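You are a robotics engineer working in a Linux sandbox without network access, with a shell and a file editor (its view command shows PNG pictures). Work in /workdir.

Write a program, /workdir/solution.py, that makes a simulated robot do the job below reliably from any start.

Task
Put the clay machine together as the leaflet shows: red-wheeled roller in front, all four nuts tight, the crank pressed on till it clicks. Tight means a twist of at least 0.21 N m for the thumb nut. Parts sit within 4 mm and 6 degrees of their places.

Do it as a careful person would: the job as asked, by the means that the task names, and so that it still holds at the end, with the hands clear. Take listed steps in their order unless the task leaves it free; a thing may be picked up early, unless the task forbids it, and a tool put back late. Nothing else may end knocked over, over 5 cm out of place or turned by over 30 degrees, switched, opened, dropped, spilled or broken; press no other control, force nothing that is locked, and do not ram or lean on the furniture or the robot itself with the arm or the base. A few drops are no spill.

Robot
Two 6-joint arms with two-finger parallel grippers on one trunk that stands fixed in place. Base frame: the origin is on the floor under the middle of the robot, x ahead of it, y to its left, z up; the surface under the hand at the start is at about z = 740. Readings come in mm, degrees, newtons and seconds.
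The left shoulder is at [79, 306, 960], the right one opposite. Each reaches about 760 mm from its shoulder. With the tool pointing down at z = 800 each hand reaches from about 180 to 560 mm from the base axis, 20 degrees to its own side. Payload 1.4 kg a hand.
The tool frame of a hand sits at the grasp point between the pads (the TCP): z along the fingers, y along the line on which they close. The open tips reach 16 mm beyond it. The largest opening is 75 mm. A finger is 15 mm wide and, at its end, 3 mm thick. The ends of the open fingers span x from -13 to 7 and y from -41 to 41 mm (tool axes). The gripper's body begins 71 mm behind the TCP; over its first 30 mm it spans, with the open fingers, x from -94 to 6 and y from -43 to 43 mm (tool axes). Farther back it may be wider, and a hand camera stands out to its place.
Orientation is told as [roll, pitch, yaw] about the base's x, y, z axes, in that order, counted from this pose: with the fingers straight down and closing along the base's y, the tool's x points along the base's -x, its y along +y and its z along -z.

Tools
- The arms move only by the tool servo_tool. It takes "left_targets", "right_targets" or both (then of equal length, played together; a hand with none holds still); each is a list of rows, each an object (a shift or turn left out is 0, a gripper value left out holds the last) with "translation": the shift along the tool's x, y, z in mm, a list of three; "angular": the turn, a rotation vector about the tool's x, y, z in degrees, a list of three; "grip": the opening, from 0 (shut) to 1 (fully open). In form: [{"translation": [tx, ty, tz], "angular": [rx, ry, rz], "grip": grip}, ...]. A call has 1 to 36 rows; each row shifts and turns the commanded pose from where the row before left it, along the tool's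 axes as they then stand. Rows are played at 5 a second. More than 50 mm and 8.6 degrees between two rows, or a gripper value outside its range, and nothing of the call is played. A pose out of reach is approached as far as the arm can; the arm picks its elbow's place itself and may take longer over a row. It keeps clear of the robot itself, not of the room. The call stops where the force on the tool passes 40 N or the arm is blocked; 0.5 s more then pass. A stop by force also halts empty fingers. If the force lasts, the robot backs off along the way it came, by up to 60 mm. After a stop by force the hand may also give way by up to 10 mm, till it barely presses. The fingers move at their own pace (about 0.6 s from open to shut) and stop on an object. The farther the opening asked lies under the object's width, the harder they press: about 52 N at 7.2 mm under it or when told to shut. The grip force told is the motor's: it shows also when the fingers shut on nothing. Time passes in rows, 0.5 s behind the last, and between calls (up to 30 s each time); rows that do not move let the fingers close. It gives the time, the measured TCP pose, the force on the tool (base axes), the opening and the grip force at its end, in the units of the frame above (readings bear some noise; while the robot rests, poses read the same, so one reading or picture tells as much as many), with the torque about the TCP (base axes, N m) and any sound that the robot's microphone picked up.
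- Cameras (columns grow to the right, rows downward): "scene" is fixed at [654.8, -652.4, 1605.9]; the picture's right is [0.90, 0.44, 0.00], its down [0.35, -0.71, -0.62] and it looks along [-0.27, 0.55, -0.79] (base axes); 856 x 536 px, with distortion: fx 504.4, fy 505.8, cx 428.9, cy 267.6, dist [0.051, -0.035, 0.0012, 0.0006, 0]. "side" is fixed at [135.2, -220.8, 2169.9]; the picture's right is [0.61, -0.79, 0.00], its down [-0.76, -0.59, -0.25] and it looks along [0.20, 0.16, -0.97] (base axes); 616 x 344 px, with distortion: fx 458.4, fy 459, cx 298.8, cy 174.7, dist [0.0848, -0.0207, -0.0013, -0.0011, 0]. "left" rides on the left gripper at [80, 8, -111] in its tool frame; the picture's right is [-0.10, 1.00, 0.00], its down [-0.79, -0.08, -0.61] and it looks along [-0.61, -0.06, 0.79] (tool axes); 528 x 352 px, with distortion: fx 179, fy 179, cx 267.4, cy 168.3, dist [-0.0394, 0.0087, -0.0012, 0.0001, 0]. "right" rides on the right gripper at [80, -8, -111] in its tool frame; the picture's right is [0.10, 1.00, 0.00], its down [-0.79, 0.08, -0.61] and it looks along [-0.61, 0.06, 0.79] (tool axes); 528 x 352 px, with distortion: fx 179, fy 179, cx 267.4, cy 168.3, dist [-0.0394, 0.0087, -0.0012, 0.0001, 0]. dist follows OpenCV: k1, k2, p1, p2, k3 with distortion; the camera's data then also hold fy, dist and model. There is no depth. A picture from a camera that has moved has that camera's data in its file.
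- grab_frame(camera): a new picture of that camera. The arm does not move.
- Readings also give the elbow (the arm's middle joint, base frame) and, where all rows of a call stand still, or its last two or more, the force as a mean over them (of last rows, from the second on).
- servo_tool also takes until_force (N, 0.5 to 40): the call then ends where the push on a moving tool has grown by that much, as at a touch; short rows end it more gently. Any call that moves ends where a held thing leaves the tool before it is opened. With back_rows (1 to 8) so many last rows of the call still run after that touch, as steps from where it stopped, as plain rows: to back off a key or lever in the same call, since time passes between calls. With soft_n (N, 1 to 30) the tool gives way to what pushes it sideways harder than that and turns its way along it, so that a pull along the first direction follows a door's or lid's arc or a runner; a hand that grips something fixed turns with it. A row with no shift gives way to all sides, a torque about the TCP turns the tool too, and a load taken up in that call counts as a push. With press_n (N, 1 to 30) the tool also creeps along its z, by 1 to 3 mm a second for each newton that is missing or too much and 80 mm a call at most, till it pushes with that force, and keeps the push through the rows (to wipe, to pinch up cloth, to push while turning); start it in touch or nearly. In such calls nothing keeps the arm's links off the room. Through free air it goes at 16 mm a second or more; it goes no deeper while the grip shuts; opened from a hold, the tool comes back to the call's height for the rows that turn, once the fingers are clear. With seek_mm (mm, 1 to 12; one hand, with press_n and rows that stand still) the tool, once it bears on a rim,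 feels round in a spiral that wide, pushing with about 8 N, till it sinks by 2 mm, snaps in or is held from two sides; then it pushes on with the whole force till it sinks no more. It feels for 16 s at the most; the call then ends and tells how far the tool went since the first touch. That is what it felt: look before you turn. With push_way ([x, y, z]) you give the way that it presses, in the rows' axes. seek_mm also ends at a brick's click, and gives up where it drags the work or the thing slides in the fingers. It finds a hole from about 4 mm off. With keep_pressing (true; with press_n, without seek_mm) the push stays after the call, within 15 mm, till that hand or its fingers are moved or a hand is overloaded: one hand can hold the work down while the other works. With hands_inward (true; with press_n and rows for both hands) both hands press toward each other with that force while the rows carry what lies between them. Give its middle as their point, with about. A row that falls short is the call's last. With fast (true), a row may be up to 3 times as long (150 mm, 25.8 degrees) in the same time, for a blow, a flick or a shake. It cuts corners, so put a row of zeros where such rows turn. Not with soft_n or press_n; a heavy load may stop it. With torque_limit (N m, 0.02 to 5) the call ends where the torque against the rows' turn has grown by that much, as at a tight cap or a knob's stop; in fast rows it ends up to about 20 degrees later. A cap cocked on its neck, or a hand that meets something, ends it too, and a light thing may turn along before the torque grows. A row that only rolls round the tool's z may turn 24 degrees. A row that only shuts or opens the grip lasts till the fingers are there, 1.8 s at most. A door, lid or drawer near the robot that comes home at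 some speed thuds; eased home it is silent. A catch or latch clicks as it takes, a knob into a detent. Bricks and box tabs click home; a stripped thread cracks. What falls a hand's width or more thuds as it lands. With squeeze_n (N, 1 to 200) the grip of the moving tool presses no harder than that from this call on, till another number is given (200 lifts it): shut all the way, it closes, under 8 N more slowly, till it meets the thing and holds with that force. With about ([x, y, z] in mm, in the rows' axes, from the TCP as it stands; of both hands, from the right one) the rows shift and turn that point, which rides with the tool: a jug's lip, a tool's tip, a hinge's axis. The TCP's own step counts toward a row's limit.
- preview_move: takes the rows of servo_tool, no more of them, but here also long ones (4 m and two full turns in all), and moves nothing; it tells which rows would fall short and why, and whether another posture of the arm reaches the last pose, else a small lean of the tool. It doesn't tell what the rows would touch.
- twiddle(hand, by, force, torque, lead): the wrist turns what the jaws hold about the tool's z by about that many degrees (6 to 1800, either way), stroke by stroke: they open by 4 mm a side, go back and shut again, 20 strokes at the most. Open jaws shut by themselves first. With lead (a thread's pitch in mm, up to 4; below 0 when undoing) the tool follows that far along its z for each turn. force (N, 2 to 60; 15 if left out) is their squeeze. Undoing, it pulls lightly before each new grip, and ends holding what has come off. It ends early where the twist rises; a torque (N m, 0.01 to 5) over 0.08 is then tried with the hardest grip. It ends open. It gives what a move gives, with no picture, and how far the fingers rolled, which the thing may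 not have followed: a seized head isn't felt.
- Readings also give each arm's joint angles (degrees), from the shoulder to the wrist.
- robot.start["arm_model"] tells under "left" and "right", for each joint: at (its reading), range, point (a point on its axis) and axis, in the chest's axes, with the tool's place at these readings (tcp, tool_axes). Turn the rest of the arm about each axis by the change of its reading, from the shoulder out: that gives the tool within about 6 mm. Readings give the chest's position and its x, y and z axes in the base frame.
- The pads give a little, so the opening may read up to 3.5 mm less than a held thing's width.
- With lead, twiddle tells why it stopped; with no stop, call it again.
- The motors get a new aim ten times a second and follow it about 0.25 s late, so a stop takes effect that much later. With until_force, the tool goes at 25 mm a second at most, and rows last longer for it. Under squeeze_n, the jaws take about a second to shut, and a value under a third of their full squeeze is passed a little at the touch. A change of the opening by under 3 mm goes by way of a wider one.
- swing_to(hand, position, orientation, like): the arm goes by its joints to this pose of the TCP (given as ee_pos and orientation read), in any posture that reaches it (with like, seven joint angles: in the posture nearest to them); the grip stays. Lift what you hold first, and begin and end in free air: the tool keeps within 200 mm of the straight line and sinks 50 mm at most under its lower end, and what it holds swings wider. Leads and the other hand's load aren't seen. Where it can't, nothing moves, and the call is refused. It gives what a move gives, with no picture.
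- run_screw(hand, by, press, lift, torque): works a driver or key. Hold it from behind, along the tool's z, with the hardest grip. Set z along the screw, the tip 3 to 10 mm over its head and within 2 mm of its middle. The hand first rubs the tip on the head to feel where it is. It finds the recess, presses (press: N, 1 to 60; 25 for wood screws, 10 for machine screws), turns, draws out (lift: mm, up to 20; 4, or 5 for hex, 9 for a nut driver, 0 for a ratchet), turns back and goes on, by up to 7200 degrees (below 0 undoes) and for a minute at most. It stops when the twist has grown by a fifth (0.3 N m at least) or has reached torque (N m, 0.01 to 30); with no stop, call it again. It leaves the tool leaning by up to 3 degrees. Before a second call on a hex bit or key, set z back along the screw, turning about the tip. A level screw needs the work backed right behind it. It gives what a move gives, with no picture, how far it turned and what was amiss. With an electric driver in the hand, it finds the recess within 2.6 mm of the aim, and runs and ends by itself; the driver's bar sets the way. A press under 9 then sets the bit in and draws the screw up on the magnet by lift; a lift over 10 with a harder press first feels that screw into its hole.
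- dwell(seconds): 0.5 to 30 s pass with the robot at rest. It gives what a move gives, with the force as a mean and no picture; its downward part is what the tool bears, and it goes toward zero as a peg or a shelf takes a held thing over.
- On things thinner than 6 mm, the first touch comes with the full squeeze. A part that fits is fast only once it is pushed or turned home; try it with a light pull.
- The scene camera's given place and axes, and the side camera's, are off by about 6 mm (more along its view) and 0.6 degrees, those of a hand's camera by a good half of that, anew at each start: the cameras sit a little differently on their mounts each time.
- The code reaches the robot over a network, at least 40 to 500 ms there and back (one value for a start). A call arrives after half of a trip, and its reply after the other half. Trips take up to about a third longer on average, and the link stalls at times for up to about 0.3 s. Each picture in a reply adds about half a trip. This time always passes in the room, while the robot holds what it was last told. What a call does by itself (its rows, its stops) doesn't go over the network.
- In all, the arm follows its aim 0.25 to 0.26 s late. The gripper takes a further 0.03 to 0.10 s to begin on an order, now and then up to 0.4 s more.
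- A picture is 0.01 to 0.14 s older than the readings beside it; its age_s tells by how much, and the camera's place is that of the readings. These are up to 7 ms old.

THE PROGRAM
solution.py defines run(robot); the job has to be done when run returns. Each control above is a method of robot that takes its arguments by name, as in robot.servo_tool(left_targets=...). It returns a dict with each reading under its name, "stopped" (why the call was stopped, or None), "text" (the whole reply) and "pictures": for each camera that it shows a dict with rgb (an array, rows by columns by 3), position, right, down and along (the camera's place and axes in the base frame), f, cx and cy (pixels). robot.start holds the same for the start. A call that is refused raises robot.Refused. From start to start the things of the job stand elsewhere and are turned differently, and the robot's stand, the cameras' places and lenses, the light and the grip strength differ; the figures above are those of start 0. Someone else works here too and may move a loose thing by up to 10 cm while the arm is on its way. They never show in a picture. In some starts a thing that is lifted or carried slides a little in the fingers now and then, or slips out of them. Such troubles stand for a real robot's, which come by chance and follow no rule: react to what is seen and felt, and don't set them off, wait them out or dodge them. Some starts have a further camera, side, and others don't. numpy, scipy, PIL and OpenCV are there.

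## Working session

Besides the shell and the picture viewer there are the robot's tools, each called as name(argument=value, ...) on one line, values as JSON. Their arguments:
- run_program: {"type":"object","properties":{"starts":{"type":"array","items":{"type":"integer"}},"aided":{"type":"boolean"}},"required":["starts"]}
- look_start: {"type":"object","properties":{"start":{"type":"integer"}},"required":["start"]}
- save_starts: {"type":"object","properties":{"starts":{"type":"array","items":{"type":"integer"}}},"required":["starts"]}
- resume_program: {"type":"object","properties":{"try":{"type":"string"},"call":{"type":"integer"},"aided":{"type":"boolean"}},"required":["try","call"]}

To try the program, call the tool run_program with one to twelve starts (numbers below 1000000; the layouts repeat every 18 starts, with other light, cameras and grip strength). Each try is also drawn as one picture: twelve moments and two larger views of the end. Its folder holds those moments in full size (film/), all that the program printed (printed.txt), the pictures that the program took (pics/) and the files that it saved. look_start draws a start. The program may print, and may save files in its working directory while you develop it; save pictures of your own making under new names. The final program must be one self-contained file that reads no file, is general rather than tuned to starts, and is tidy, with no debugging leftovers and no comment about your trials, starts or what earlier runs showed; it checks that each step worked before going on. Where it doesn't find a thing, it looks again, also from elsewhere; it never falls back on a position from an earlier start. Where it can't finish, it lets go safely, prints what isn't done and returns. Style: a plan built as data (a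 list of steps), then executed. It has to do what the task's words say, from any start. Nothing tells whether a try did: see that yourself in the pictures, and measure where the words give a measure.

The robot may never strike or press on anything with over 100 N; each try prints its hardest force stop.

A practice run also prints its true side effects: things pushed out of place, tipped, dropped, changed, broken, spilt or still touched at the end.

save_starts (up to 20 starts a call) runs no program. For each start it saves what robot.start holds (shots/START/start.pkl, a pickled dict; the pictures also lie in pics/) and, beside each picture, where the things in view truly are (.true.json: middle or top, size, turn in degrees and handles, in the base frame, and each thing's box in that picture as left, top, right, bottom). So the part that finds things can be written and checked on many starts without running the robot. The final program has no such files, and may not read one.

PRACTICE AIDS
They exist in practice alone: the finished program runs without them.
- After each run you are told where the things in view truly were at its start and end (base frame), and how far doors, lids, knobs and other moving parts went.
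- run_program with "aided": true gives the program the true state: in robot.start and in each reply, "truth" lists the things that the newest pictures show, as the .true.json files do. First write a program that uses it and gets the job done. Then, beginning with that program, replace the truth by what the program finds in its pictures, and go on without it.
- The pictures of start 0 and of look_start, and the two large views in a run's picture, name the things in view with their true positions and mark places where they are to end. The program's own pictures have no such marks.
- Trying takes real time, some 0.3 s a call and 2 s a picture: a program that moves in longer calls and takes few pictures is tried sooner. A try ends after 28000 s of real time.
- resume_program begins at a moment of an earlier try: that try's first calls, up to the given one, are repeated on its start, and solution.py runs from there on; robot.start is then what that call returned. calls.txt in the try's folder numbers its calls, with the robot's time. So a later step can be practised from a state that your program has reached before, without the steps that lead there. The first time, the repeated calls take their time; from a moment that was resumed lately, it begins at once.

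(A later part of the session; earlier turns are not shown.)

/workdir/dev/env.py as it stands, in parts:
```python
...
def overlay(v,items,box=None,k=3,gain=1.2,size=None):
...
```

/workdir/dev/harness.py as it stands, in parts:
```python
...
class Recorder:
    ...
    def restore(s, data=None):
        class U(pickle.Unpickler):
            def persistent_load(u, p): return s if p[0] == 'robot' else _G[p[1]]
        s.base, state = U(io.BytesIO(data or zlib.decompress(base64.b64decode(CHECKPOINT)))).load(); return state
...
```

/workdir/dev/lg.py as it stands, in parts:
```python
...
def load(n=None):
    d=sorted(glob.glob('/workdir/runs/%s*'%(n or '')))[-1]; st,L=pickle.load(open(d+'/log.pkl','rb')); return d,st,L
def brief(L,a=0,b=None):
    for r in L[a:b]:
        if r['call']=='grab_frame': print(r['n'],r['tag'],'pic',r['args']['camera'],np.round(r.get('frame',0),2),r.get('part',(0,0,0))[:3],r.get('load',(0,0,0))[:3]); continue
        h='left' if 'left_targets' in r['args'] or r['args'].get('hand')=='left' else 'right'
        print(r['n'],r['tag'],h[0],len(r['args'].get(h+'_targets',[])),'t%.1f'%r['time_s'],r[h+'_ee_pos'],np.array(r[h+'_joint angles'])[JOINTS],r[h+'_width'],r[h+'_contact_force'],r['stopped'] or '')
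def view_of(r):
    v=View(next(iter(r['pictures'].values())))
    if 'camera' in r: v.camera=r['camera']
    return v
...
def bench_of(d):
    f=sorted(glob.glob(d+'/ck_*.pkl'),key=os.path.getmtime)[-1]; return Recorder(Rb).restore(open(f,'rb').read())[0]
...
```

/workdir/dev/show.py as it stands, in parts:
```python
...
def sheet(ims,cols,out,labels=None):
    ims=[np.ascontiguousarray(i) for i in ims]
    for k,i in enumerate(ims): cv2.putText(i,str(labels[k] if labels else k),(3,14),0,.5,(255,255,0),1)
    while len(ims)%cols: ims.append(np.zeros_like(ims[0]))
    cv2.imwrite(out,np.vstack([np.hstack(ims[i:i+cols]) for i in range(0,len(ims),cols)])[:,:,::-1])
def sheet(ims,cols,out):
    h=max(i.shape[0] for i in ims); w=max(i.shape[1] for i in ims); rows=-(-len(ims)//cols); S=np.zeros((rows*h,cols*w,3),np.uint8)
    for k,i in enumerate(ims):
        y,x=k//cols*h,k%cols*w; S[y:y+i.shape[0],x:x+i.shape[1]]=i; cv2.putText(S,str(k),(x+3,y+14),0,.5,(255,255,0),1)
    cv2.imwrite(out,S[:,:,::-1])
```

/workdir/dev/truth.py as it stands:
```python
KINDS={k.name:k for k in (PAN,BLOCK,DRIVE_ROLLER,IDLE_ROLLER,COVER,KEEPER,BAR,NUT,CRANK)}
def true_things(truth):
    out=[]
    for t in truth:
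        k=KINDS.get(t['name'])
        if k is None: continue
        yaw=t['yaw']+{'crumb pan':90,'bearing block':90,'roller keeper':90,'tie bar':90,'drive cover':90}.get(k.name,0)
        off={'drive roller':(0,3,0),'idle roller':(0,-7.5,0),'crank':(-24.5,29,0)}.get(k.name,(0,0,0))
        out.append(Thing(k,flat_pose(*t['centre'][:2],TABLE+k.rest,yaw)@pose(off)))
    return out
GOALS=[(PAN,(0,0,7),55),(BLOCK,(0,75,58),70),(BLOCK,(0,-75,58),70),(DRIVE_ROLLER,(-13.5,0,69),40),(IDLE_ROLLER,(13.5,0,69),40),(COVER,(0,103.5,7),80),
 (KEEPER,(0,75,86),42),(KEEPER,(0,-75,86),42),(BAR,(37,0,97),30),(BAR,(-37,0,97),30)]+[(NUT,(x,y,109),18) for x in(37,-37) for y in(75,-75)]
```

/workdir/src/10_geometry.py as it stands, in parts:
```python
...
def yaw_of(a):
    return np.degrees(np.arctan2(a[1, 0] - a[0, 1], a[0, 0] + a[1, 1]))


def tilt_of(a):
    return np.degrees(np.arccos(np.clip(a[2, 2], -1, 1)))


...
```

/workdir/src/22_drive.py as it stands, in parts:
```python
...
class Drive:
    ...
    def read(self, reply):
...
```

```bash
cd /workdir; cat > /tmp/a.py <<'E'
exec(open('/workdir/dev/lg.py').read())
for d in sorted(glob.glob('runs/027_*')):
    if not os.path.exists(d+'/log.pkl'): continue
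    st,L=pickle.load(open(d+'/log.pkl','rb'))
    print(d,len(L),[(r['n'],r['tag'],r['heard']) for r in L if r.get('heard')], [(r['n'],r['tag'],r['stopped'][:70]) for r in L if r.get('stopped') and 'torque' not in r['stopped']])
E
python /tmp/a.py; for s in 1 2 3 5 6 9 10 12 14; do echo == $s; cat runs/027_start$s/said.txt | grep -v checkpoint | cut -c1-160; done
```

```text
runs/027_start1 664 [(510, 'set nut', 'thud')] []
runs/027_start10 272 [] []
runs/027_start12 657 [] []
runs/027_start14 182 [] []
runs/027_start16 616 [(606, 'crank', 'snap')] [(609, 'crank', 'stopped in row 5 (right hand): the arm was blocked; the commanded pose')]
runs/027_start17 795 [(783, 'crank', 'snap')] [(788, 'crank', 'stopped in row 5 (right hand): the arm was blocked; the commanded pose')]
runs/027_start2 676 [] [(514, 'take thumb nut', 'stopped in row 8 (left hand): the held thing left the tool; the comman')]
runs/027_start3 264 [] []
runs/027_start5 199 [] []
runs/027_start6 215 [] []
runs/027_start9 281 [] []
== 1
[25] missing []
[25] crumb pan right cost 0.5 az -90 pitch 30.0 [0. 0. 5.] None
[44] left bearing block left cost 4.0 az 0 pitch 45.0 [0. 0. 4.] None
[64] right bearing block left cost 3.8 az 0 pitch 7.5 [0. 0. 4.] [ 415.67  100.36  740.     -0.     -0.   -120.01]
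[78] right bearing block right cost 0.1 az 180 pitch 22.5 [0. 0. 4.] None
[99] red-wheeled roller right cost 0.4 az 90 pitch 30.0 [ 0.  0. -8.] None
[116] blue-wheeled roller right cost 1.5 az 90 pitch 37.5 [ 0.  0. -7.] None
[132] drive cover left cost 3.0 az 0 pitch 45.0 [ 0.  2. 88.] None
[155] left roller keeper right cost 0.7 az 0 pitch 37.5 [ 0.  0. -1.] None
[180] right roller keeper left cost 4.6 az 180 pitch 45.0 [ 0.  0. -1.] [445.67 -19.64 752.     0.     0.   150.01]
[196] right roller keeper right cost 0.0 az 0 pitch 22.5 [ 0.  0. -1.] None
[217] rear tie bar right cost 4.5 az -90 pitch 37.5 [0.  0.  1.5] None
[237] front tie bar right cost 0.2 az -90 pitch 22.5 [0.  0.  1.5] None
[252] rear left nut right cost 0.8 az 0 pitch 37.5 [0. 0. 3.] None
[397]    tight (np.float64(2199.2447388283376), np.float64(-0.31))
[397] front left nut right cost 0.3 az 0 pitch 30.0 [0. 0. 3.] None
[495]    tight (np.float64(2181.350853271115), np.float64(-0.57))
[495] rear right nut right cost 1.4 az 0 pitch 45.0 [0. 0. 3.] None
[520] SETBACK rear right nut the fingers do not meet the nut
[520] rear right nut left cost 3.4 az 0 pitch 22.5 [0. 0. 3.] [475.67 100.36 740.     0.     0.    60.  ]
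[535] rear right nut right cost 0.2 az 0 pitch 30.0 [0. 0. 3.] None
[661]    tight (np.float64(2201.9696913527487), np.float64(-0.56))
[661] SETBACK front right nut no thumb nut is to be seen
[661] SETBACK front right nut no thumb nut is to be seen
[661] SETBACK front right nut no thumb nut is to be seen
[661] SETBACK front right nut no thumb nut is to be seen
[661] SETBACK front right nut no thumb nut is to be seen
[661] SETBACK front right nut no thumb nut is to be seen
[661] SETBACK front right nut no thumb nut is to be seen
[661] SETBACK front right nut no thumb nut is to be seen
== 2
[25] missing []
[25] crumb pan right cost 0.3 az -90 pitch 22.5 [0. 0. 5.] None
[45] left bearing block left cost 0.0 az 0 pitch 22.5 [0. 0. 4.] None
[67] right bearing block right cost 0.6 az 0 pitch 22.5 [0. 0. 4.] None
[87] red-wheeled roller right cost 0.2 az 90 pitch 22.5 [ 0.  0. -8.] None
[104] blue-wheeled roller right cost 0.4 az 90 pitch 30.0 [ 0.  0. -7.] None
[120] drive cover left cost 0.1 az 0 pitch 22.5 [ 0.  2. 88.] None
[140] left roller keeper left cost 0.1 az 0 pitch 22.5 [ 0.  0. -1.] None
[158] right roller keeper right cost 4.7 az 180 pitch 37.5 [35.  0. -1.] [ 432.2  -155.74  752.      0.      0.    150.01]
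[175] right roller keeper right cost 0.0 az 0 pitch 22.5 [ 0.  0. -1.] None
[195] rear tie bar right cost 1.6 az -90 pitch 37.5 [0.  0.  1.5] None
[212] front tie bar right cost 0.0 az -90 pitch 22.5 [0.  0.  1.5] None
[230] rear left nut left cost 0.2 az 0 pitch 30.0 [0. 0. 3.] None
[338] SETBACK rear left nut the left arm cannot reach there
[338] rear left nut left cost 0.2 az 0 pitch 30.0 [0. 0. 3.] None
[387] SETBACK rear left nut the thumb nut does not go in
[394] rear left nut left cost 0.2 az 0 pitch 30.0 [0. 0. 3.] None
[443] SETBACK rear left nut the thumb nut does not go in
[450] rear left nut left cost 0.2 az 0 pitch 30.0 [0. 0. 3.] None
[499] SETBACK rear left nut the thumb nut does not go in
[506] rear left nut left cost 0.2 az 0 pitch 30.0 [0. 0. 3.] None
[514] SETBACK rear left nut the left arm was stopped (stopped in row 8 (left hand): the held thing left the tool; the commanded pose is now the measured one)
[518] rear left nut left cost 0.2 az 0 pitch 30.0 [0. 0. 3.] None
[566] SETBACK rear left nut the thumb nut does not go in
[573] rear left nut left cost 0.2 az 0 pitch 30.0 [0. 0. 3.] None
[620] SETBACK rear left nut the thumb nut does not go in
[627] rear left nut left cost 0.2 az 0 pitch 30.0 [0. 0. 3.] None
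[673] SETBACK rear left nut the thumb nut does not go in
== 3
[18] missing ['drive cover']
[18] crumb pan left cost 0.0 az -90 pitch 22.5 [0. 0. 5.] None
[35] left bearing block left cost 0.1 az 0 pitch 22.5 [0. 0. 4.] None
[56] right bearing block left cost 0.6 az 0 pitch 15.0 [0. 0. 4.] None
[76] red-wheeled roller left cost 2.3 az -90 pitch 0.0 [ 0.  0. -8.] None
[93] blue-wheeled roller left cost 1.0 az -90 pitch 7.5 [ 0.  0. -7.] None
[128] SETBACK drive cover no drive cover is to be seen
[147] SETBACK drive cover no drive cover is to be seen
[166] SETBACK drive cover no drive cover is to be seen
[185] SETBACK drive cover no drive cover is to be seen
[204] SETBACK drive cover no drive cover is to be seen
[223] SETBACK drive cover no drive cover is to be seen
[242] SETBACK drive cover no drive cover is to be seen
[261] SETBACK drive cover no drive cover is to be seen
== 5
[25] missing []
[25] crumb pan right cost 3.7 az -90 pitch 45.0 [0. 0. 5.] None
[35] SETBACK crumb pan the right arm cannot reach there
[43] crumb pan right cost 3.6 az -90 pitch 45.0 [0. 0. 5.] None
[45] SETBACK crumb pan the crumb pan is not where it was
[45] crumb pan left cost 7.6 az -90 pitch 30.0 [0. 0. 5.] [652.54 295.77 740.     0.     0.    60.  ]
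[48] SETBACK crumb pan the crumb pan is not where it was
[51] crumb pan right cost 3.1 az -90 pitch 45.0 [0. 0. 5.] None
[61] SETBACK crumb pan the right arm cannot reach there
[69] crumb pan right cost 3.2 az -90 pitch 45.0 [0. 0. 5.] None
[89] left bearing block left cost 0.3 az 180 pitch 30.0 [0. 0. 4.] None
[112] right bearing block left cost 4.8 az 180 pitch 22.5 [0. 0. 4.] [ 442.54  235.77  740.     -0.     -0.   -120.01]
[126] right bearing block right cost 1.7 az 0 pitch 45.0 [0. 0. 4.] None
[163] red-wheeled roller right cost 1.7 az 90 pitch 37.5 [ 0.  0. -8.] None
[180] blue-wheeled roller right cost 3.5 az 90 pitch 45.0 [ 0.  0. -7.] None
[196] SETBACK drive cover no hand can bring the drive cover to its place
[196] SETBACK drive cover no hand can bring the drive cover to its place
[196] SETBACK drive cover no hand can bring the drive cover to its place
[196] SETBACK drive cover no hand can bring the drive cover to its place
[196] SETBACK drive cover no hand can bring the drive cover to its place
[196] SETBACK drive cover no hand can bring the drive cover to its place
[196] SETBACK drive cover no hand can bring the drive cover to its place
[196] SETBACK drive cover no hand can bring the drive cover to its place
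== 6
[25] missing []
[25] crumb pan right cost 0.2 az -90 pitch 22.5 [0. 0. 5.] None
[43] left bearing block left cost 0.7 az 0 pitch 37.5 [0. 0. 4.] None
[67] right bearing block left cost 4.8 az 0 pitch 37.5 [0. 0. 4.] [398.72  10.88 740.    -0.    -0.   -90.01]
[71] SETBACK right bearing block the bearing block is not where it was
[75] right bearing block left cost 4.8 az 180 pitch 37.5 [0. 0. 4.] [398.72  10.88 740.     0.     0.    90.01]
[79] SETBACK right bearing block the bearing block is not where it was
[102] SETBACK right bearing block no bearing block is to be seen
[124] SETBACK right bearing block no bearing block is to be seen
[146] SETBACK right bearing block no bearing block is to be seen
[168] SETBACK right bearing block no bearing block is to be seen
[190] SETBACK right bearing block no bearing block is to be seen
[212] SETBACK right bearing block no bearing block is to be seen
== 9
[25] missing []
[25] crumb pan right cost 0.3 az -90 pitch 22.5 [0. 0. 5.] None
[45] left bearing block right cost 0.2 az 0 pitch 30.0 [0. 0. 4.] None
[65] right bearing block left cost 3.6 az 0 pitch 22.5 [0. 0. 4.] [ 453.48   82.88  740.     -0.     -0.   -120.01]
[81] right bearing block right cost 0.0 az 0 pitch 22.5 [0. 0. 4.] None
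[118] red-wheeled roller right cost 0.1 az 90 pitch 22.5 [ 0.  0. -8.] None
[135] blue-wheeled roller right cost 1.0 az 90 pitch 30.0 [ 0.  0. -7.] None
[151] drive cover left cost 4.8 az -90 pitch 45.0 [ 0.  2. 88.] [513.48 112.88 740.     0.     0.    30.  ]
[167] drive cover right cost 1.0 az 0 pitch 37.5 [ 0.  2. 88.] None
[188] left roller keeper left cost 5.3 az 0 pitch 37.5 [ 0.  0. -1.] [513.48  52.88 752.     0.     0.     0.  ]
[205] left roller keeper right cost 0.3 az 0 pitch 30.0 [ 0.  0. -1.] None
[225] right roller keeper right cost 8.8 az 180 pitch 37.5 [35.  0. -1.] [453.48 -97.12 752.     0.     0.   120.01]
[229] SETBACK right roller keeper the roller keeper is not where it was
[233] right roller keeper right cost 8.9 az 180 pitch 37.5 [35.  0. -1.] [453.48 -97.12 752.     0.     0.   120.01]
[237] SETBACK right roller keeper the roller keeper is not where it was
[260] right roller keeper left cost 3.6 az 180 pitch 15.0 [ 0.  0. -1.] [423.48  82.88 752.     0.     0.    90.01]
[263] SETBACK right roller keeper the roller keeper is not where it was
[278] SETBACK right roller keeper no hand can bring the roller keeper to its place
[278] SETBACK right roller keeper no hand can bring the roller keeper to its place
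[278] SETBACK right roller keeper no hand can bring the roller keeper to its place
[278] SETBACK right roller keeper no hand can bring the roller keeper to its place
[278] SETBACK right roller keeper no hand can bring the roller keeper to its place
== 10
[25] missing []
[25] crumb pan left cost 0.8 az 90 pitch 22.5 [0. 0. 5.] None
[46] left bearing block left cost 0.0 az 0 pitch 22.5 [0. 0. 4.] None
[81] right bearing block left cost 1.1 az 0 pitch 37.5 [0. 0. 4.] None
[116] red-wheeled roller left cost 0.0 az -90 pitch 22.5 [ 0.  0. -8.] None
[136] blue-wheeled roller left cost 0.2 az -90 pitch 22.5 [ 0.  0. -7.] None
[152] drive cover left cost 0.1 az 0 pitch 22.5 [ 0.  2. 88.] None
[170] left roller keeper left cost 0.1 az 0 pitch 22.5 [ 0.  0. -1.] None
[201] right roller keeper left cost 6.4 az 0 pitch 22.5 [ 0.  0. -1.] [611.18 227.93 752.     0.     0.   -30.  ]
[216] right roller keeper left cost 0.5 az 0 pitch 30.0 [ 0.  0. -1.] None
[232] rear tie bar right cost 2.4 az 90 pitch 45.0 [0.  0.  1.5] None
[250] front tie bar right cost 4.4 az -90 pitch 45.0 [0.  0.  1.5] None
[262] SETBACK front tie bar the tie bar does not sit in the fingers as it should
[263] SETBACK front tie bar the right arm cannot reach there
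[264] SETBACK front tie bar the right arm cannot reach there
[265] SETBACK front tie bar the right arm cannot reach there
[266] SETBACK front tie bar the right arm cannot reach there
[267] SETBACK front tie bar the right arm cannot reach there
[268] SETBACK front tie bar the right arm cannot reach there
[269] SETBACK front tie bar the right arm cannot reach there
== 12
[25] missing []
[25] crumb pan right cost 1.3 az -90 pitch 37.5 [0. 0. 5.] None
[34] SETBACK crumb pan the fingers closed to 2 mm on the crumb pan
[34] crumb pan right cost 1.3 az -90 pitch 37.5 [0. 0. 5.] None
[38] SETBACK crumb pan the crumb pan is not where it was
[42] crumb pan right cost 1.3 az -90 pitch 37.5 [0. 0. 5.] None
[59] left bearing block left cost 0.2 az 0 pitch 30.0 [0. 0. 4.] None
[80] right bearing block left cost 4.4 az 180 pitch 30.0 [0. 0. 4.] [ 395.69  183.43  740.     -0.     -0.   -120.01]
[84] SETBACK right bearing block the bearing block is not where it was
[87] right bearing block left cost 4.5 az 0 pitch 7.5 [0. 0. 4.] [ 395.69  183.43  740.     -0.     -0.   -120.01]
[100] right bearing block right cost 0.5 az 0 pitch 30.0 [0. 0. 4.] None
[142] red-wheeled roller right cost 1.0 az 90 pitch 37.5 [ 0.  0. -8.] None
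[160] blue-wheeled roller right cost 2.2 az 90 pitch 45.0 [ 0.  0. -7.] None
[176] drive cover left cost 3.2 az -90 pitch 22.5 [ 0.  2. 88.] [455.69 303.43 740.     0.     0.     0.  ]
[191] drive cover left cost 0.3 az 0 pitch 30.0 [ 0.  2. 88.] None
[210] left roller keeper left cost 0.3 az 0 pitch 30.0 [ 0.  0. -1.] None
[228] right roller keeper left cost 3.9 az 0 pitch 22.5 [ 0.  0. -1.] [395.69  93.43 752.     0.     0.   -60.  ]
[241] right roller keeper right cost 0.2 az 0 pitch 30.0 [ 0.  0. -1.] None
[280] rear tie bar right cost 5.2 az -90 pitch 45.0 [0.  0.  1.5] None
[300] front tie bar right cost 0.7 az -90 pitch 30.0 [0.  0.  1.5] None
[317] rear left nut left cost 0.7 az 0 pitch 37.5 [0. 0. 3.] None
[321] SETBACK rear left nut the thumb nut is not where it was
[325] rear left nut left cost 0.7 az 0 pitch 37.5 [0. 0. 3.] None
[438]    tight (np.float64(2182.5842845097427), np.float64(-0.37))
[438] front left nut left cost 0.1 az 0 pitch 22.5 [0. 0. 3.] None
[539]    tight (np.float64(2156.426158108691), np.float64(-0.44))
[539] rear right nut left cost 4.0 az 0 pitch 22.5 [0. 0. 3.] [455.69 153.43 740.     0.     0.    60.  ]
[541] SETBACK rear right nut the thumb nut is not where it was
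[544] rear right nut left cost 4.7 az 0 pitch 45.0 [0. 0. 3.] [455.69 153.43 740.     0.     0.    60.  ]
[555] SETBACK rear right nut the fingers closed to 16 mm on the thumb nut
[555] rear right nut left cost 5.1 az 0 pitch 45.0 [0. 0. 3.] [455.69 153.43 740.     0.     0.    60.  ]
[557] SETBACK rear right nut the thumb nut is not where it was
[560] rear right nut left cost 5.1 az 0 pitch 45.0 [0. 0. 3.] [455.69 153.43 740.     0.     0.    60.  ]
[562] SETBACK rear right nut the thumb nut is not where it was
[584] rear right nut left cost 4.7 az 0 pitch 45.0 [0. 0. 3.] [455.69 153.43 740.     0.     0.    60.  ]
[588] SETBACK rear right nut the thumb nut is not where it was
[610] SETBACK rear right nut no thumb nut is to be seen
[632] SETBACK rear right nut no thumb nut is to be seen
[654] SETBACK rear right nut no thumb nut is to be seen
== 14
[25] missing []
[25] crumb pan right cost 0.1 az 90 pitch 22.5 [0. 0. 5.] None
[37] SETBACK crumb pan the fingers closed to 0 mm on the crumb pan
[37] crumb pan right cost 0.1 az -90 pitch 22.5 [0. 0. 5.] None
[39] SETBACK crumb pan the crumb pan is not where it was
[42] crumb pan right cost 0.0 az -90 pitch 22.5 [0. 0. 5.] None
[44] SETBACK crumb pan the crumb pan is not where it was
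[47] crumb pan right cost 0.0 az -90 pitch 22.5 [0. 0. 5.] None
[49] SETBACK crumb pan the crumb pan is not where it was
[52] crumb pan right cost 0.9 az -90 pitch 22.5 [0. 0. 5.] None
[69] left bearing block left cost 0.2 az 0 pitch 22.5 [0. 0. 4.] None
[88] right bearing block left cost 7.1 az 180 pitch 45.0 [0. 0. 4.] [ 465.01  109.69  740.     -0.     -0.   -150.01]
[101] right bearing block right cost 0.3 az 0 pitch 30.0 [0. 0. 4.] None
[126] red-wheeled roller right cost 0.0 az 90 pitch 22.5 [ 0.  0. -8.] None
[143] blue-wheeled roller right cost 0.0 az 90 pitch 22.5 [ 0.  0. -7.] None
[159] drive cover left cost 1.5 az 0 pitch 30.0 [ 0.  2. 88.] None
[172] SETBACK drive cover the drive cover does not sit in the fingers as it should
[173] SETBACK drive cover the left arm cannot reach there
[174] SETBACK drive cover the left arm cannot reach there
[175] SETBACK drive cover the left arm cannot reach there
[176] SETBACK drive cover the left arm cannot reach there
[177] SETBACK drive cover the left arm cannot reach there
[178] SETBACK drive cover the left arm cannot reach there
[179] SETBACK drive cover the left arm cannot reach there
```

```bash
cd /workdir; cat > dev/tr.py <<'E'
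# python dev/tr.py RUN a b [names]: calls with truth of named things
exec(open('/workdir/dev/lg.py').read())
d,st,L=load(sys.argv[1]); a,b=int(sys.argv[2]),int(sys.argv[3]); names=sys.argv[4:]
last=None
for r in L:
    T=[(t['name'][:9],[int(x) for x in t['centre']],int(t['yaw']),t['tilt']) for t in r.get('truth',[]) if any(n in t['name'] for n in names)]
    if a<=r['n']<=b:
        ex={k:(np.round(r[k],1) if k=='miss' else r[k]) for k in ('miss','touch','seat','stroke','seen','heard') if r.get(k) is not None and (k!='heard' or r[k])}
        ex={k:(tuple(np.round(x,1).tolist() if not isinstance(x,(str,type(None))) else (x and x[:30]) for x in v) if isinstance(v,tuple) else (v.round(1).tolist() if isinstance(v,np.ndarray) else v)) for k,v in ex.items()}
        if r['call']=='grab_frame':
            s='pic %s'%r['args']['camera']
            if 'frame' in r: s+=' frame %.2f %d mv %s'%(*r['frame'],(r['moved']*[1,1,1,57,57,57]).round(1))
            if 'part' in r: s+=' part %.2f %d %s y%.0f t%.0f paint %.2f'%(*r['part'][1:3],r['part'][3][:3,3].round(),yaw_of(r['part'][3]),tilt_of(r['part'][3]),r.get('paint',-1))
            if 'load' in r: s+=' load %.2f %d %s slid %s'%(*r['load'][1:3],(r['load'][4]*[1,1,1,57,57,57]).round(1),r['load'][5])
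            if 'stock' in r: s+=' stock '+str([(n[:8],p[:2,3].round().tolist(),round(yaw_of(p)),round(m,2)) for n,p,m in r['stock']])
        else:
            h='left' if 'left_targets' in r['args'] or r['args'].get('hand')=='left' else 'right'
            s='%s %d %s w%.1f %s'%(h[0],len(r['args'].get(h+'_targets',[])),np.round(r[h+'_ee_pos']).astype(int),r[h+'_width'],(r['stopped'] or '')[:50])
        print(r['n'],r['tag'][:8],s,ex or '',[t for t in T if t not in (last or [])] or '')
    if T and r['n']>=a: last=T
E
python dev/tr.py 027_start1 495 521 nut
```

```text
495 tighten l 9 [520  19 868] w46.1  {'miss': [-0.3, 0.8, -2.8]} [('thumb nut', [328, 260, 748], -103, 0), ('thumb nut', [523, 15, 862], 29, 0), ('thumb nut', [684, 274, 748], 9, 0), ('thumb nut', [597, 15, 860], 49, 0)]
496 tighten l 2 [521  18 868] w26.5   
497 tighten l 20 [527  22 868] w26.5  {'stroke': (116.4, 1511.7, 0.1, None)} [('thumb nut', [523, 15, 862], -90, 0)]
498 tighten l 2 [526  22 858] w45.9   
499 tighten l 24 [519  18 865] w45.9  {'miss': [-1.2, 0.0, -5.0]} 
500 tighten l 9 [521  17 874] w45.9  {'miss': [0.7, -1.3, 3.5]} 
501 tighten l 2 [520  18 874] w26.0   
502 tighten l 20 [527  22 874] w26.1  {'stroke': (116.5, 1628.3, 0.1, None)} [('thumb nut', [523, 15, 862], 152, 0)]
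503 tighten l 2 [526  22 864] w45.8   
504 tighten l 24 [519  19 867] w45.8  {'miss': [-1.4, 0.5, -3.1]} 
505 tighten l 2 [520  18 867] w26.0   
506 tighten l 20 [527  21 867] w25.2  {'stroke': (116.5, 1744.8, 0.1, None)} [('thumb nut', [523, 15, 861], 27, 0)]
507 tighten l 2 [526  22 858] w46.3   
508 tighten l 24 [521  20 870] w46.3  {'miss': [0.7, 1.8, 0.2]} 
509 tighten l 2 [522  19 870] w27.0   
510 tighten l 20 [527  21 870] w26.9  {'stroke': (116.7, 1861.5, 0.1, None)} [('thumb nut', [523, 15, 861], -93, 0)]
511 tighten l 2 [526  21 860] w45.6   
512 tighten l 24 [520  17 871] w45.6  {'miss': [-0.7, -1.1, 1.5]} 
513 tighten l 2 [520  18 870] w26.4   
514 tighten l 20 [527  23 870] w26.2  {'stroke': (116.8, 1978.3, 0.2, None)} [('thumb nut', [523, 15, 860], 149, 0)]
515 tighten l 2 [525  24 860] w46.5   
516 tighten l 24 [520  21 865] w46.5  {'miss': [-0.4, 2.8, -3.9]} 
517 tighten l 2 [523  20 866] w25.0   [('thumb nut', [523, 15, 860], 146, 0)]
518 tighten l 20 [524  19 865] w25.1 stopped in row 4 (left hand): the torque grew by t {'stroke': (8.2, 1986.5, -0.1, 'stopped in row 4 (left hand): ')} [('thumb nut', [523, 15, 860], 134, 0)]
519 tighten l 2 [523  22 866] w46.2   [('thumb nut', [523, 15, 860], 135, 0)]
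520 tighten l 9 [522  19 875] w46.2  {'miss': [1.2, 0.6, 6.4]} 
521 tighten l 9 [522  19 861] w46.2  {'miss': [1.1, 0.9, -8.0]} 
```

```bash
cd /workdir; sed -i "s|d=sorted(glob.glob('/workdir/runs/%s\*'%(n or '')))\[-1\]|d='/workdir/runs/%s'%n if os.path.isdir('/workdir/runs/%s'%n) else sorted(glob.glob('/workdir/runs/%s*'%(n or '')))[-1]|" dev/lg.py; python dev/tr.py 027_start1 495 521 nut
```

```text
495 tighten r 14 [528 -39 954] w45.9   [('thumb nut', [523, -35, 860], 111, 0), ('thumb nut', [597, -35, 860], -166, 0), ('thumb nut', [566, 190, 748], -116, 0), ('thumb nut', [555, 107, 748], -100, 0)]
496 take thu r 24 [544 107 838] w51.8   
497 take thu pic right frame 0.43 111 mv [ 0.1  0.   0.2 -0.   0.  -0. ] part 0.69 81 [563. 102. 740.] y0 t0 paint 1.00  
498 take thu r 10 [550 111 794] w51.8   
499 take thu pic right frame 0.44 124 mv [-0.1 -0.  -0.   0.  -0.  -0. ] part 0.59 83 [564. 101. 740.] y0 t0 paint 1.00  
500 take thu r 11 [552 109 765] w51.8  {'miss': [-2.3, 7.7, 9.7]} 
501 take thu r 12 [555 106 762] w51.8  {'miss': [0.8, 4.6, 7.4]} 
502 take thu r 11 [557 104 760] w51.8  {'miss': [2.1, 2.4, 4.8]} 
503 take thu r 12 [556 103 761] w51.8   
504 take thu r 2 [556 103 760] w26.7   
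505 take thu r 9 [554 108 814] w26.7   [('thumb nut', [554, 111, 801], -100, 2)]
506 set nut r 28 [ 610 -181  900] w26.7   [('thumb nut', [610, -181, 890], -130, 1)]
507 set nut pic right frame 0.63 442 mv [ 0.1 -0.1  0.1 -0.   0.  -0. ] load 0.46 63 [-0.1  0.  -0.8  0.1  0.1  0. ] slid False  
508 set nut r 16 [ 612 -180  876] w26.7  {'touch': ([0.0, 0.0], [17.3, 7.3, -6.8], 1.5)} [('thumb nut', [613, -179, 867], -131, 2)]
509 set nut r 2 [ 621 -174  886] w26.7   [('thumb nut', [622, -171, 878], -129, 4)]
510 set nut r 2 [ 620 -173  886] w42.9  {'heard': 'thud'} [('thumb nut', [726, -169, 750], -24, 174)]
511 set nut r 16 [ 631 -165  963] w42.9   [('thumb nut', [727, -173, 748], -25, 180)]
512 tighten r 20 [ 605 -186  909] w45.8   
513 tighten pic right frame 0.57 718 mv [ 0.1 -0.1  0.1 -0.  -0.   0. ]  
514 tighten r 11 [ 611 -188  890] w45.8  {'miss': [14.8, 3.0, 14.9]} 
515 tighten r 9 [ 604 -189  883] w45.8  {'miss': [8.1, 1.9, 7.3]} 
516 tighten r 9 [ 602 -189  879] w45.8  {'miss': [6.2, 1.4, 3.1]} 
517 tighten r 9 [ 599 -192  870] w45.8  {'miss': [2.9, -1.0, -5.4]} 
518 tighten r 9 [ 597 -191  876] w45.8  {'miss': [0.7, -0.3, 0.8]} 
519 tighten r 2 [ 596 -190  876] w7.0   
520 tighten r 2 [ 596 -191  876] w46.3   
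521 take thu r 29 [ 256 -493 1008] w46.3   
```

```bash
cd /workdir; cat > /tmp/a.py <<'E'
exec(open('/workdir/dev/lg.py').read())
d,st,L=load('027_start1'); brief(L,495,520)
b=bench_of(d); h=b.hands[1]
print(h.calibration.values.reshape(5,6)); print(h.drive.sag,h.drive.lag, h.linkage.limits)
print(L[507]['text'])
E
python /tmp/a.py
```

```text
496 take thumb nut r 24 t1463.6 [544.2, 106.9, 838.2] [41.  59.6 56.6 18.9 95.7  7.6] 51.8 [2.6, 2.0, -0.4] 
497 take thumb nut pic right [  0.43 111.  ] ('thumb nut', np.float64(0.6853847287981845), 81) (0, 0, 0)
498 take thumb nut r 10 t1467.3 [550.1, 110.8, 794.3] [41.  64.7 57.4 12.3 95.8  7.7] 51.8 [1.2, 1.8, -0.7] 
499 take thumb nut pic right [  0.44 124.  ] ('thumb nut', np.float64(0.5866424449581672), 83) (0, 0, 0)
500 take thumb nut r 11 t1471.0 [552.1, 109.0, 764.7] [40.8 68.3 57.1  9.3 96.1  7.9] 51.8 [-0.9, 0.3, 0.0] 
501 take thumb nut r 12 t1474.1 [555.3, 105.9, 762.3] [40.4 68.8 56.7  9.2 96.1  8. ] 51.8 [1.5, 1.9, -0.2] 
502 take thumb nut r 11 t1477.1 [556.6, 103.7, 759.9] [40.2 68.7 57.6  8.1 96.2  8. ] 51.8 [4.0, 4.9, -1.0] 
503 take thumb nut r 12 t1480.1 [555.9, 103.2, 760.7] [40.2 68.3 58.5  7.5 96.2  8. ] 51.8 [4.6, 4.8, -0.5] 
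504 take thumb nut r 2 t1481.3 [555.5, 103.3, 760.3] [40.2 68.3 58.5  7.4 96.2  8. ] 26.7 [3.4, 3.1, -0.4] 
505 take thumb nut r 9 t1483.8 [554.1, 107.5, 813.6] [40.3 61.3 61.   9.6 95.1  7.9] 26.7 [5.9, 5.7, -1.1] 
506 set nut r 28 t1490.1 [610.0, -181.4, 900.1] [13.9 37.2 82.9 14.3 98.6 10.9] 26.7 [-0.3, -1.0, -1.1] 
507 set nut pic right [  0.63 442.  ] (0, 0, 0) ('thumb nut', np.float64(0.46121361895502877), 63)
508 set nut r 16 t1494.8 [611.9, -179.8, 876.1] [14.1 38.8 86.9  7.5 99.1 11.1] 26.7 [-0.5, 0.0, -1.8] 
509 set nut r 2 t1495.8 [621.4, -173.7, 886.4] [13.9 39.2 84.7  7.5 97.1 11. ] 26.7 [-9.4, -2.3, 0.1] 
510 set nut r 2 t1497.4 [620.5, -173.1, 885.5] [14.  39.2 84.8  7.5 97.2 11.1] 42.9 [0.8, -0.7, -0.8] 
511 set nut r 16 t1501.2 [631.4, -164.9, 962.9] [13.8 36.5 72.6 20.2 94.7 11. ] 42.9 [2.9, 1.4, 0.8] 
512 tighten r 20 t1506.3 [604.8, -186.5, 909.1] [  5.2  59.4  35.1  66.1  55.4 -60.3] 45.8 [-1.0, -0.2, -1.0] 
513 tighten pic right [  0.57 718.  ] (0, 0, 0) (0, 0, 0)
514 tighten r 11 t1509.7 [610.9, -187.5, 890.3] [  5.4  70.4  16.9  75.3  56.5 -59.3] 45.8 [-5.3, -0.7, 0.9] 
515 tighten r 9 t1512.1 [604.1, -188.6, 883.3] [  5.4  65.9  27.3  70.7  56.6 -59.1] 45.8 [-10.1, 0.2, -1.1] 
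516 tighten r 9 t1514.5 [602.2, -189.1, 878.8] [  5.3  63.8  32.5  67.6  56.6 -59.3] 45.8 [0.4, -1.4, 1.4] 
517 tighten r 9 t1517.0 [598.9, -191.5, 870.4] [  5.1  62.8  36.2  65.6  56.6 -59.4] 45.8 [-8.9, 0.2, -2.2] 
518 tighten r 9 t1519.4 [596.7, -190.7, 876.4] [  5.2  61.6  37.1  65.7  56.6 -59.4] 45.8 [-3.4, -0.7, -0.1] 
519 tighten r 2 t1520.8 [595.8, -190.4, 876.2] [  5.2  61.6  37.1  65.9  56.5 -59.4] 7.0 [-2.6, 0.0, -0.5] 
520 tighten r 2 t1522.0 [595.9, -191.1, 876.3] [  5.2  61.5  37.4  65.8  56.5 -59.4] 46.3 [1.2, 0.2, -0.5] 
[[ 8.34 -5.02  0.66 -0.   -0.01  0.  ]
 [-0.14 -0.3  -0.01 -2.   -0.98 -1.23]
 [-0.    0.01 -0.   -0.01 -0.01  0.  ]
 [-0.01 -0.04  0.    0.03 -0.04 -0.08]
 [-0.12  0.11  0.03  0.    0.   -0.  ]]
[-0.05  0.57 -1.53  1.42  1.89  2.99] [0.4  1.85 2.08 1.1  1.45 1.28] [[-148.  173.]
 [ -88.  118.]
 [   2.  175.]
 [ -88.   88.]
 [   2.  178.]
 [-118.  118.]]
time_s: 1494.8
left_ee_pos: [230.0, 469.2, 1014.8]
left_orientation: [0.0, -16.5, 44.9]
left_contact_force: [-0.2, -0.6, -0.2]
left_ft_torque: [0.01, 0.0, -0.03]
left_width: 33.0
left_grip_force: 0.1
left_joint angles: [-44.9, -12.1, 0.0, 106.9, 68.7, 90.0, 0.0]
left_elbow: [33.9, 274.8, 1220.1]
right_ee_pos: [611.9, -179.8, 876.1]
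right_orientation: [2.9, -47.4, -2.2]
right_contact_force: [-0.5, 0.0, -1.8]
right_ft_torque: [-0.04, -0.06, -0.09]
right_width: 26.7
right_grip_force: 59.7
right_joint angles: [14.1, 38.8, 0.0, 86.9, 7.5, 99.1, 11.1]
right_elbow: [240.5, -251.0, 1164.4]
right joints allow a turn about the tool's z of: [110.0, -130.0]
chest position: [0.0, -0.1, 960.1]
chest axes: [[1.0, 0.0, 0.0], [0.0, 1.0, 0.0], [0.0, 0.0, 1.0]]
```

```bash
cd /workdir; cat > /tmp/a.py <<'E'
exec(open('/workdir/dev/lg.py').read())
for s in (1,16,17,12):
    print('==',s)
    for i in (1,4,7,10,11,12,13,14):
        f='runs/027_start%d/ck_%d.pkl'%(s,i)
        if os.path.exists(f):
            b=Recorder(Rb).restore(open(f,'rb').read())[0]
            print(i,*[(h.drive.sag.round(1),h.drive.lag.round(1)) for h in b.hands])
E
python /tmp/a.py | sed 's/array//g'
```

```text
== 1
1 (([-0. , -0.2, -0.4,  0.1, -0.1,  0.1]), ([0.4, 1.5, 0.9, 0.8, 0.9, 1. ])) (([ 0.1, -0. ,  0. , -0.4, -0.2, -0.2]), ([0.5, 1.5, 1.1, 0.9, 0.8, 0.8]))
4 (([ 0.1, -0.5, -0.3,  0. ,  0. ,  0. ]), ([0.4, 1.6, 1. , 0.8, 0.8, 0.9])) (([ 0.2, -0. , -0.4, -0.2, -0.1,  0.1]), ([0.5, 1.6, 1.1, 1. , 0.9, 0.9]))
7 (([ 0.1, -0.5, -0.2, -0.2,  0.1,  0.1]), ([0.5, 1.5, 1. , 0.9, 0.8, 0.9])) (([ 0. , -0. , -0.6, -0. , -0.1,  0.1]), ([0.5, 1.7, 1. , 0.9, 0.9, 0.8]))
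10 (([-0.1, -0.6, -0.2, -0. ,  0.1,  0. ]), ([0.5, 1.6, 1. , 1. , 0.8, 0.9])) (([ 0. ,  0.1, -1.3,  0.4, -0.2, -0.2]), ([0.5, 1.9, 1.1, 0.8, 0.9, 0.8]))
11 (([-0.1, -0.6, -0.2, -0. ,  0.1,  0. ]), ([0.5, 1.6, 1. , 1. , 0.8, 0.9])) (([-0. ,  0. , -0.9,  0.3, -0.3, -0.1]), ([0.5, 1.9, 1.2, 0.9, 0.9, 0.8]))
12 (([-0.1, -0.6, -0.2, -0. ,  0.1,  0. ]), ([0.5, 1.6, 1. , 1. , 0.8, 0.9])) (([ 0. ,  0.4, -1.3,  0.5,  0.2,  1.3]), ([0.5, 1.9, 1.2, 0.8, 1.1, 1. ]))
13 (([-0. , -0.6, -0.3,  0.2,  0.2, -0. ]), ([0.5, 1.7, 0.9, 0.9, 0.8, 0.9])) (([-0.1,  0.6, -1.5,  1.4,  1.9,  3. ]), ([0.4, 1.8, 2.1, 1.1, 1.5, 1.3]))
== 16
1 (([ 0.1, -0.3, -0.4, -0. , -0.2,  0. ]), ([0.5, 1.7, 1.1, 1. , 0.8, 1. ])) (([-0. , -0.4, -0.2, -0.1,  0.1, -0. ]), ([0.5, 1.5, 0.8, 0.8, 1. , 1. ]))
4 (([-0. , -0.5, -0. , -0. ,  0. ,  0. ]), ([0.5, 1.5, 1.1, 1. , 0.8, 0.9])) (([ 0.1, -0.3, -0. , -0.1,  0.1,  0. ]), ([0.5, 1.5, 0.9, 0.9, 1. , 0.9]))
7 (([-0.1, -0.6,  0.9, -0.3, -0.1, -0.1]), ([0.5, 1.6, 1. , 1. , 0.8, 0.9])) (([ 0.2, -0.2, -0.4,  0.1, -0. ,  0.3]), ([0.6, 1.5, 0.8, 0.8, 1. , 0.8]))
10 (([-0.2, -0.8,  1.2, -0.6, -0.1, -0.2]), ([0.6, 1.7, 1.1, 1. , 0.8, 0.9])) (([ 0.1, -0.2, -0.5,  0.5, -0.1,  0.1]), ([0.5, 1.7, 0.9, 0.9, 0.9, 0.8]))
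11 (([-0.2, -1.2,  1.6, -1.1, -0. , -0.2]), ([0.6, 1.8, 1.1, 1. , 0.7, 0.9])) (([ 0.1, -0.3, -0.5,  0.4, -0.1,  0.3]), ([0.5, 1.6, 0.9, 0.8, 1. , 0.7]))
12 (([-0.5, -0.8,  0.5, -0.9, -0.7, -1.4]), ([0.6, 1.8, 0.9, 0.9, 1. , 0.9])) (([ 0.1, -0.3, -0.5,  0.4, -0.1,  0.3]), ([0.5, 1.6, 0.9, 0.8, 1. , 0.7]))
13 (([-0.3, -0.6,  0.3, -0.8, -0.6, -1.3]), ([0.5, 1.9, 1. , 1. , 0.9, 0.8])) (([-0.2,  0.3, -1.4,  0.8,  0. ,  0.1]), ([0.6, 1.9, 0.8, 0.8, 0.9, 0.8]))
14 (([ 0.2, -0.1, -0.3, -0.3, -0.4, -1.3]), ([0.6, 1.9, 0.9, 0.9, 0.9, 0.8])) (([-0.1, -0.1, -0.8,  0.2,  0. ,  0.7]), ([0.6, 1.7, 0.9, 0.9, 1. , 0.7]))
== 17
1 (([-0. , -0.4,  0. , -0.2, -0.1, -0. ]), ([0.5, 1.6, 1.1, 0.9, 1. , 1. ])) (([-0.1, -0.3,  0. , -0.1, -0.1, -0.1]), ([0.5, 1.5, 0.8, 0.8, 1. , 0.9]))
4 (([-0. , -0.4, -0.3,  0. ,  0. , -0. ]), ([0.5, 1.6, 1. , 1. , 0.9, 0.9])) (([ 0. , -0.6,  0.3,  0. , -0. , -0.1]), ([0.6, 1.5, 0.9, 1. , 0.9, 0.7]))
7 (([ 0.1,  0.2, -0.5,  0.1,  0.2,  0.2]), ([0.5, 1.6, 1.1, 1.1, 0.9, 1. ])) (([-0.1, -0.7,  0.3, -0.2, -0. ,  0. ]), ([0.6, 1.4, 0.9, 1. , 0.9, 0.8]))
10 (([ 0.1, -0.3,  0.3, -0.2,  0. ,  0.2]), ([0.5, 1.5, 1.1, 1.2, 0.9, 1. ])) (([-0.1, -1. ,  0.7, -0. , -0. , -0. ]), ([0.6, 1.7, 0.9, 1. , 0.9, 0.8]))
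11 (([ 0. , -0.1,  0.2, -0.4,  0.3,  0.2]), ([0.5, 1.7, 1. , 1.1, 0.8, 1. ])) (([-0.2, -1.1,  0.5,  0. , -0.1, -0. ]), ([0.6, 1.6, 1. , 1. , 0.9, 0.7]))
12 (([-0.5, -0.4,  0.1, -0.2, -0.5, -1. ]), ([0.6, 1.4, 1.1, 1.1, 1. , 1. ])) (([-0.2, -1.1,  0.5,  0. , -0.1, -0. ]), ([0.6, 1.6, 1. , 1. , 0.9, 0.7]))
13 (([-0.3, -0.2, -0.1, -0.4, -0.5, -1.1]), ([0.5, 1.5, 1.2, 1. , 1. , 1. ])) (([-0.1, -0.8,  0.3,  0. ,  0. , -0.1]), ([0.6, 1.9, 0.9, 1. , 0.9, 0.8]))
14 (([ 0.3,  0.6, -0.9,  0.1, -1.1, -1.1]), ([0.6, 1.7, 1.5, 1. , 1.2, 1. ])) (([ 0.4, -0.6,  0.1,  0.3,  0.5,  0.5]), ([0.6, 2.1, 0.8, 1. , 0.9, 0.8]))
== 12
1 (([-0. ,  0. , -0.3,  0.1, -0. ,  0.1]), ([0.4, 1.5, 0.8, 0.8, 0.9, 0.9])) (([-0. , -0. , -0.4,  0.1, -0.3, -0. ]), ([0.5, 1.4, 1. , 0.9, 1. , 1. ]))
4 (([ 0.1,  0.2, -0.3,  0. , -0.1,  0.2]), ([0.5, 1.5, 1. , 1. , 0.8, 0.8])) (([-0. , -0.2, -0.1, -0.2, -0.1, -0. ]), ([0.5, 1.7, 1. , 0.9, 0.9, 0.9]))
7 (([ 0.1,  0.3, -0.6,  0.1,  0.1,  0.1]), ([0.5, 1.8, 1. , 1.1, 0.8, 0.6])) (([ 0.1, -0.2, -0.4, -0. , -0.2,  0. ]), ([0.5, 1.7, 1. , 0.8, 1. , 1. ]))
10 (([ 0.2, -0. , -0.4, -0.1,  0.1,  0.3]), ([0.4, 1.6, 1. , 1.1, 0.8, 0.7])) (([-0. , -0. , -0.9,  0.1,  0. , -0.1]), ([0.5, 1.8, 1. , 0.8, 0.9, 0.9]))
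11 (([-0. ,  0.7, -1.1,  0.3,  0.1,  0.1]), ([0.4, 1.7, 0.9, 1.1, 0.7, 0.7])) (([ 0. , -0.2, -0.8,  0.1, -0. , -0. ]), ([0.5, 1.8, 1. , 0.8, 0.9, 0.9]))
12 (([-0.5,  0.1, -1. , -0.2, -0.2, -1.1]), ([0.7, 1.3, 0.9, 1.1, 0.9, 0.9])) (([ 0. , -0.2, -0.8,  0.1, -0. , -0. ]), ([0.5, 1.8, 1. , 0.8, 0.9, 0.9]))
```

```bash
cd /workdir; python dev/tr.py 027_start10 250 264 bar; python dev/tr.py 027_start14 159 174 cover; cat > /tmp/a.py <<'E'
exec(open('/workdir/dev/lg.py').read())
ims=[]
for s,n in ((10,262),(14,172)):
    d,st,L=load('027_start%d'%s); r=L[n-1]; v=view_of(r)
    ims.append(overlay(v,[(KINDS[r['load'][0]].shape,r['mount']@r['load'][3])],box=(64,0,464,352),k=2))
sheet(ims,2,'v/a.png')
E
python /tmp/a.py
```

```text
250 set tie  pic right frame 0.55 350 mv [ 0.3  0.4  0.1  0.   0.1 -0.1] part 0.63 118 [544.  36. 840.] y-0 t1 paint -1.00 {'seen': [0.7, -0.5, 0.3, 0.0, 0.0, 0.0]} [('tie bar', [547, 39, 846], -90, 0), ('tie bar', [659, -51, 746], 88, 0)]
251 take tie r 20 [658 -56 838] w50.1   
252 take tie pic right frame 0.60 749 mv [-0.9 -0.8 -0.1  0.2 -0.1  0.1] part 0.61 175 [653. -54. 739.] y-2 t0 paint 1.00  
253 take tie r 10 [650 -58 790] w50.1   
254 take tie pic right frame 0.59 562 mv [-0.5 -0.3 -0.7  0.1 -0.1 -0. ] part 0.61 223 [654. -52. 738.] y-2 t0 paint 0.00  
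255 take tie r 10 [658 -51 766] w50.1  {'miss': [2.6, 1.5, 6.5]} 
256 take tie r 11 [655 -53 762] w50.1  {'miss': [-0.3, 0.3, 2.2]} 
257 take tie r 11 [655 -54 762] w50.0  {'miss': [-0.5, 0.0, 2.2]} 
258 take tie r 10 [655 -53 762] w50.0   
259 take tie r 2 [658 -52 766] w17.1   [('tie bar', [663, -47, 748], 74, 9)]
260 take tie r 9 [657 -53 799] w17.1   [('tie bar', [661, -48, 780], 74, 10)]
261 set tie  r 25 [473  35 908] w17.1   [('tie bar', [470, 43, 888], 93, 5)]
262 set tie  pic right frame 0.58 464 mv [ 0.2  0.3  0.5 -0.1  0.1  0. ] load 0.17 118 [-0.  -0.1  0.6  0.2 -0.  -0. ] slid False  
263 set tie  r 2 [473  35 908] w17.1   
264 lay r 2 [473  35 908] w17.1   
159 set idle pic right frame 0.52 556 mv [ 0.1 -0.   0.1  0.   0.  -0. ] part 0.61 152 [509. -77. 811.] y1 t1 paint -1.00 {'seen': [0.4, -0.1, -0.5, -0.0, -0.0, 0.0]} [('drive cov', [397, 267, 791], 146, 0)]
160 take dri r 33 [ 227 -470 1012] w31.2   
161 take dri r 1 [ 228 -469 1013] w31.2   
162 take dri l 33 [402 271 921] w58.1   
163 take dri l 3 [402 272 919] w58.1   
164 take dri pic left frame 0.70 391 mv [-0.4  0.7  0.2 -0.3  0.   0.1] part 0.73 266 [376. 248. 739.] y-124 t0 paint 0.64  
165 take dri l 9 [398 270 871] w58.1   
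166 take dri pic left frame 0.65 311 mv [-0.1  0.1  0.1  0.   0.  -0. ] part 0.69 284 [378. 249. 740.] y-124 t0 paint 0.69  
167 take dri l 9 [399 270 844] w58.1  {'miss': [0.1, 0.9, 0.1]} 
168 take dri l 2 [399 270 844] w23.7   [('drive cov', [397, 268, 792], 146, 0)]
169 take dri l 9 [398 270 889] w23.7   [('drive cov', [395, 268, 837], 146, 0)]
170 set driv l 33 [ 503   45 1004] w23.7   [('drive cov', [507, 43, 952], -114, 1)]
171 set driv l 6 [504  45 952] w23.7   [('drive cov', [506, 43, 900], -114, 0)]
172 set driv pic left frame 0.62 622 mv [ 0.1 -0.3  0.2 -0.  -0.   0. ] load 0.20 179 [ 0.5  1.   0.1  0.4 -0.1 -0.3] slid False  
173 set driv l 2 [504  45 952] w23.7   
174 lay l 2 [504  45 952] w23.7   
```

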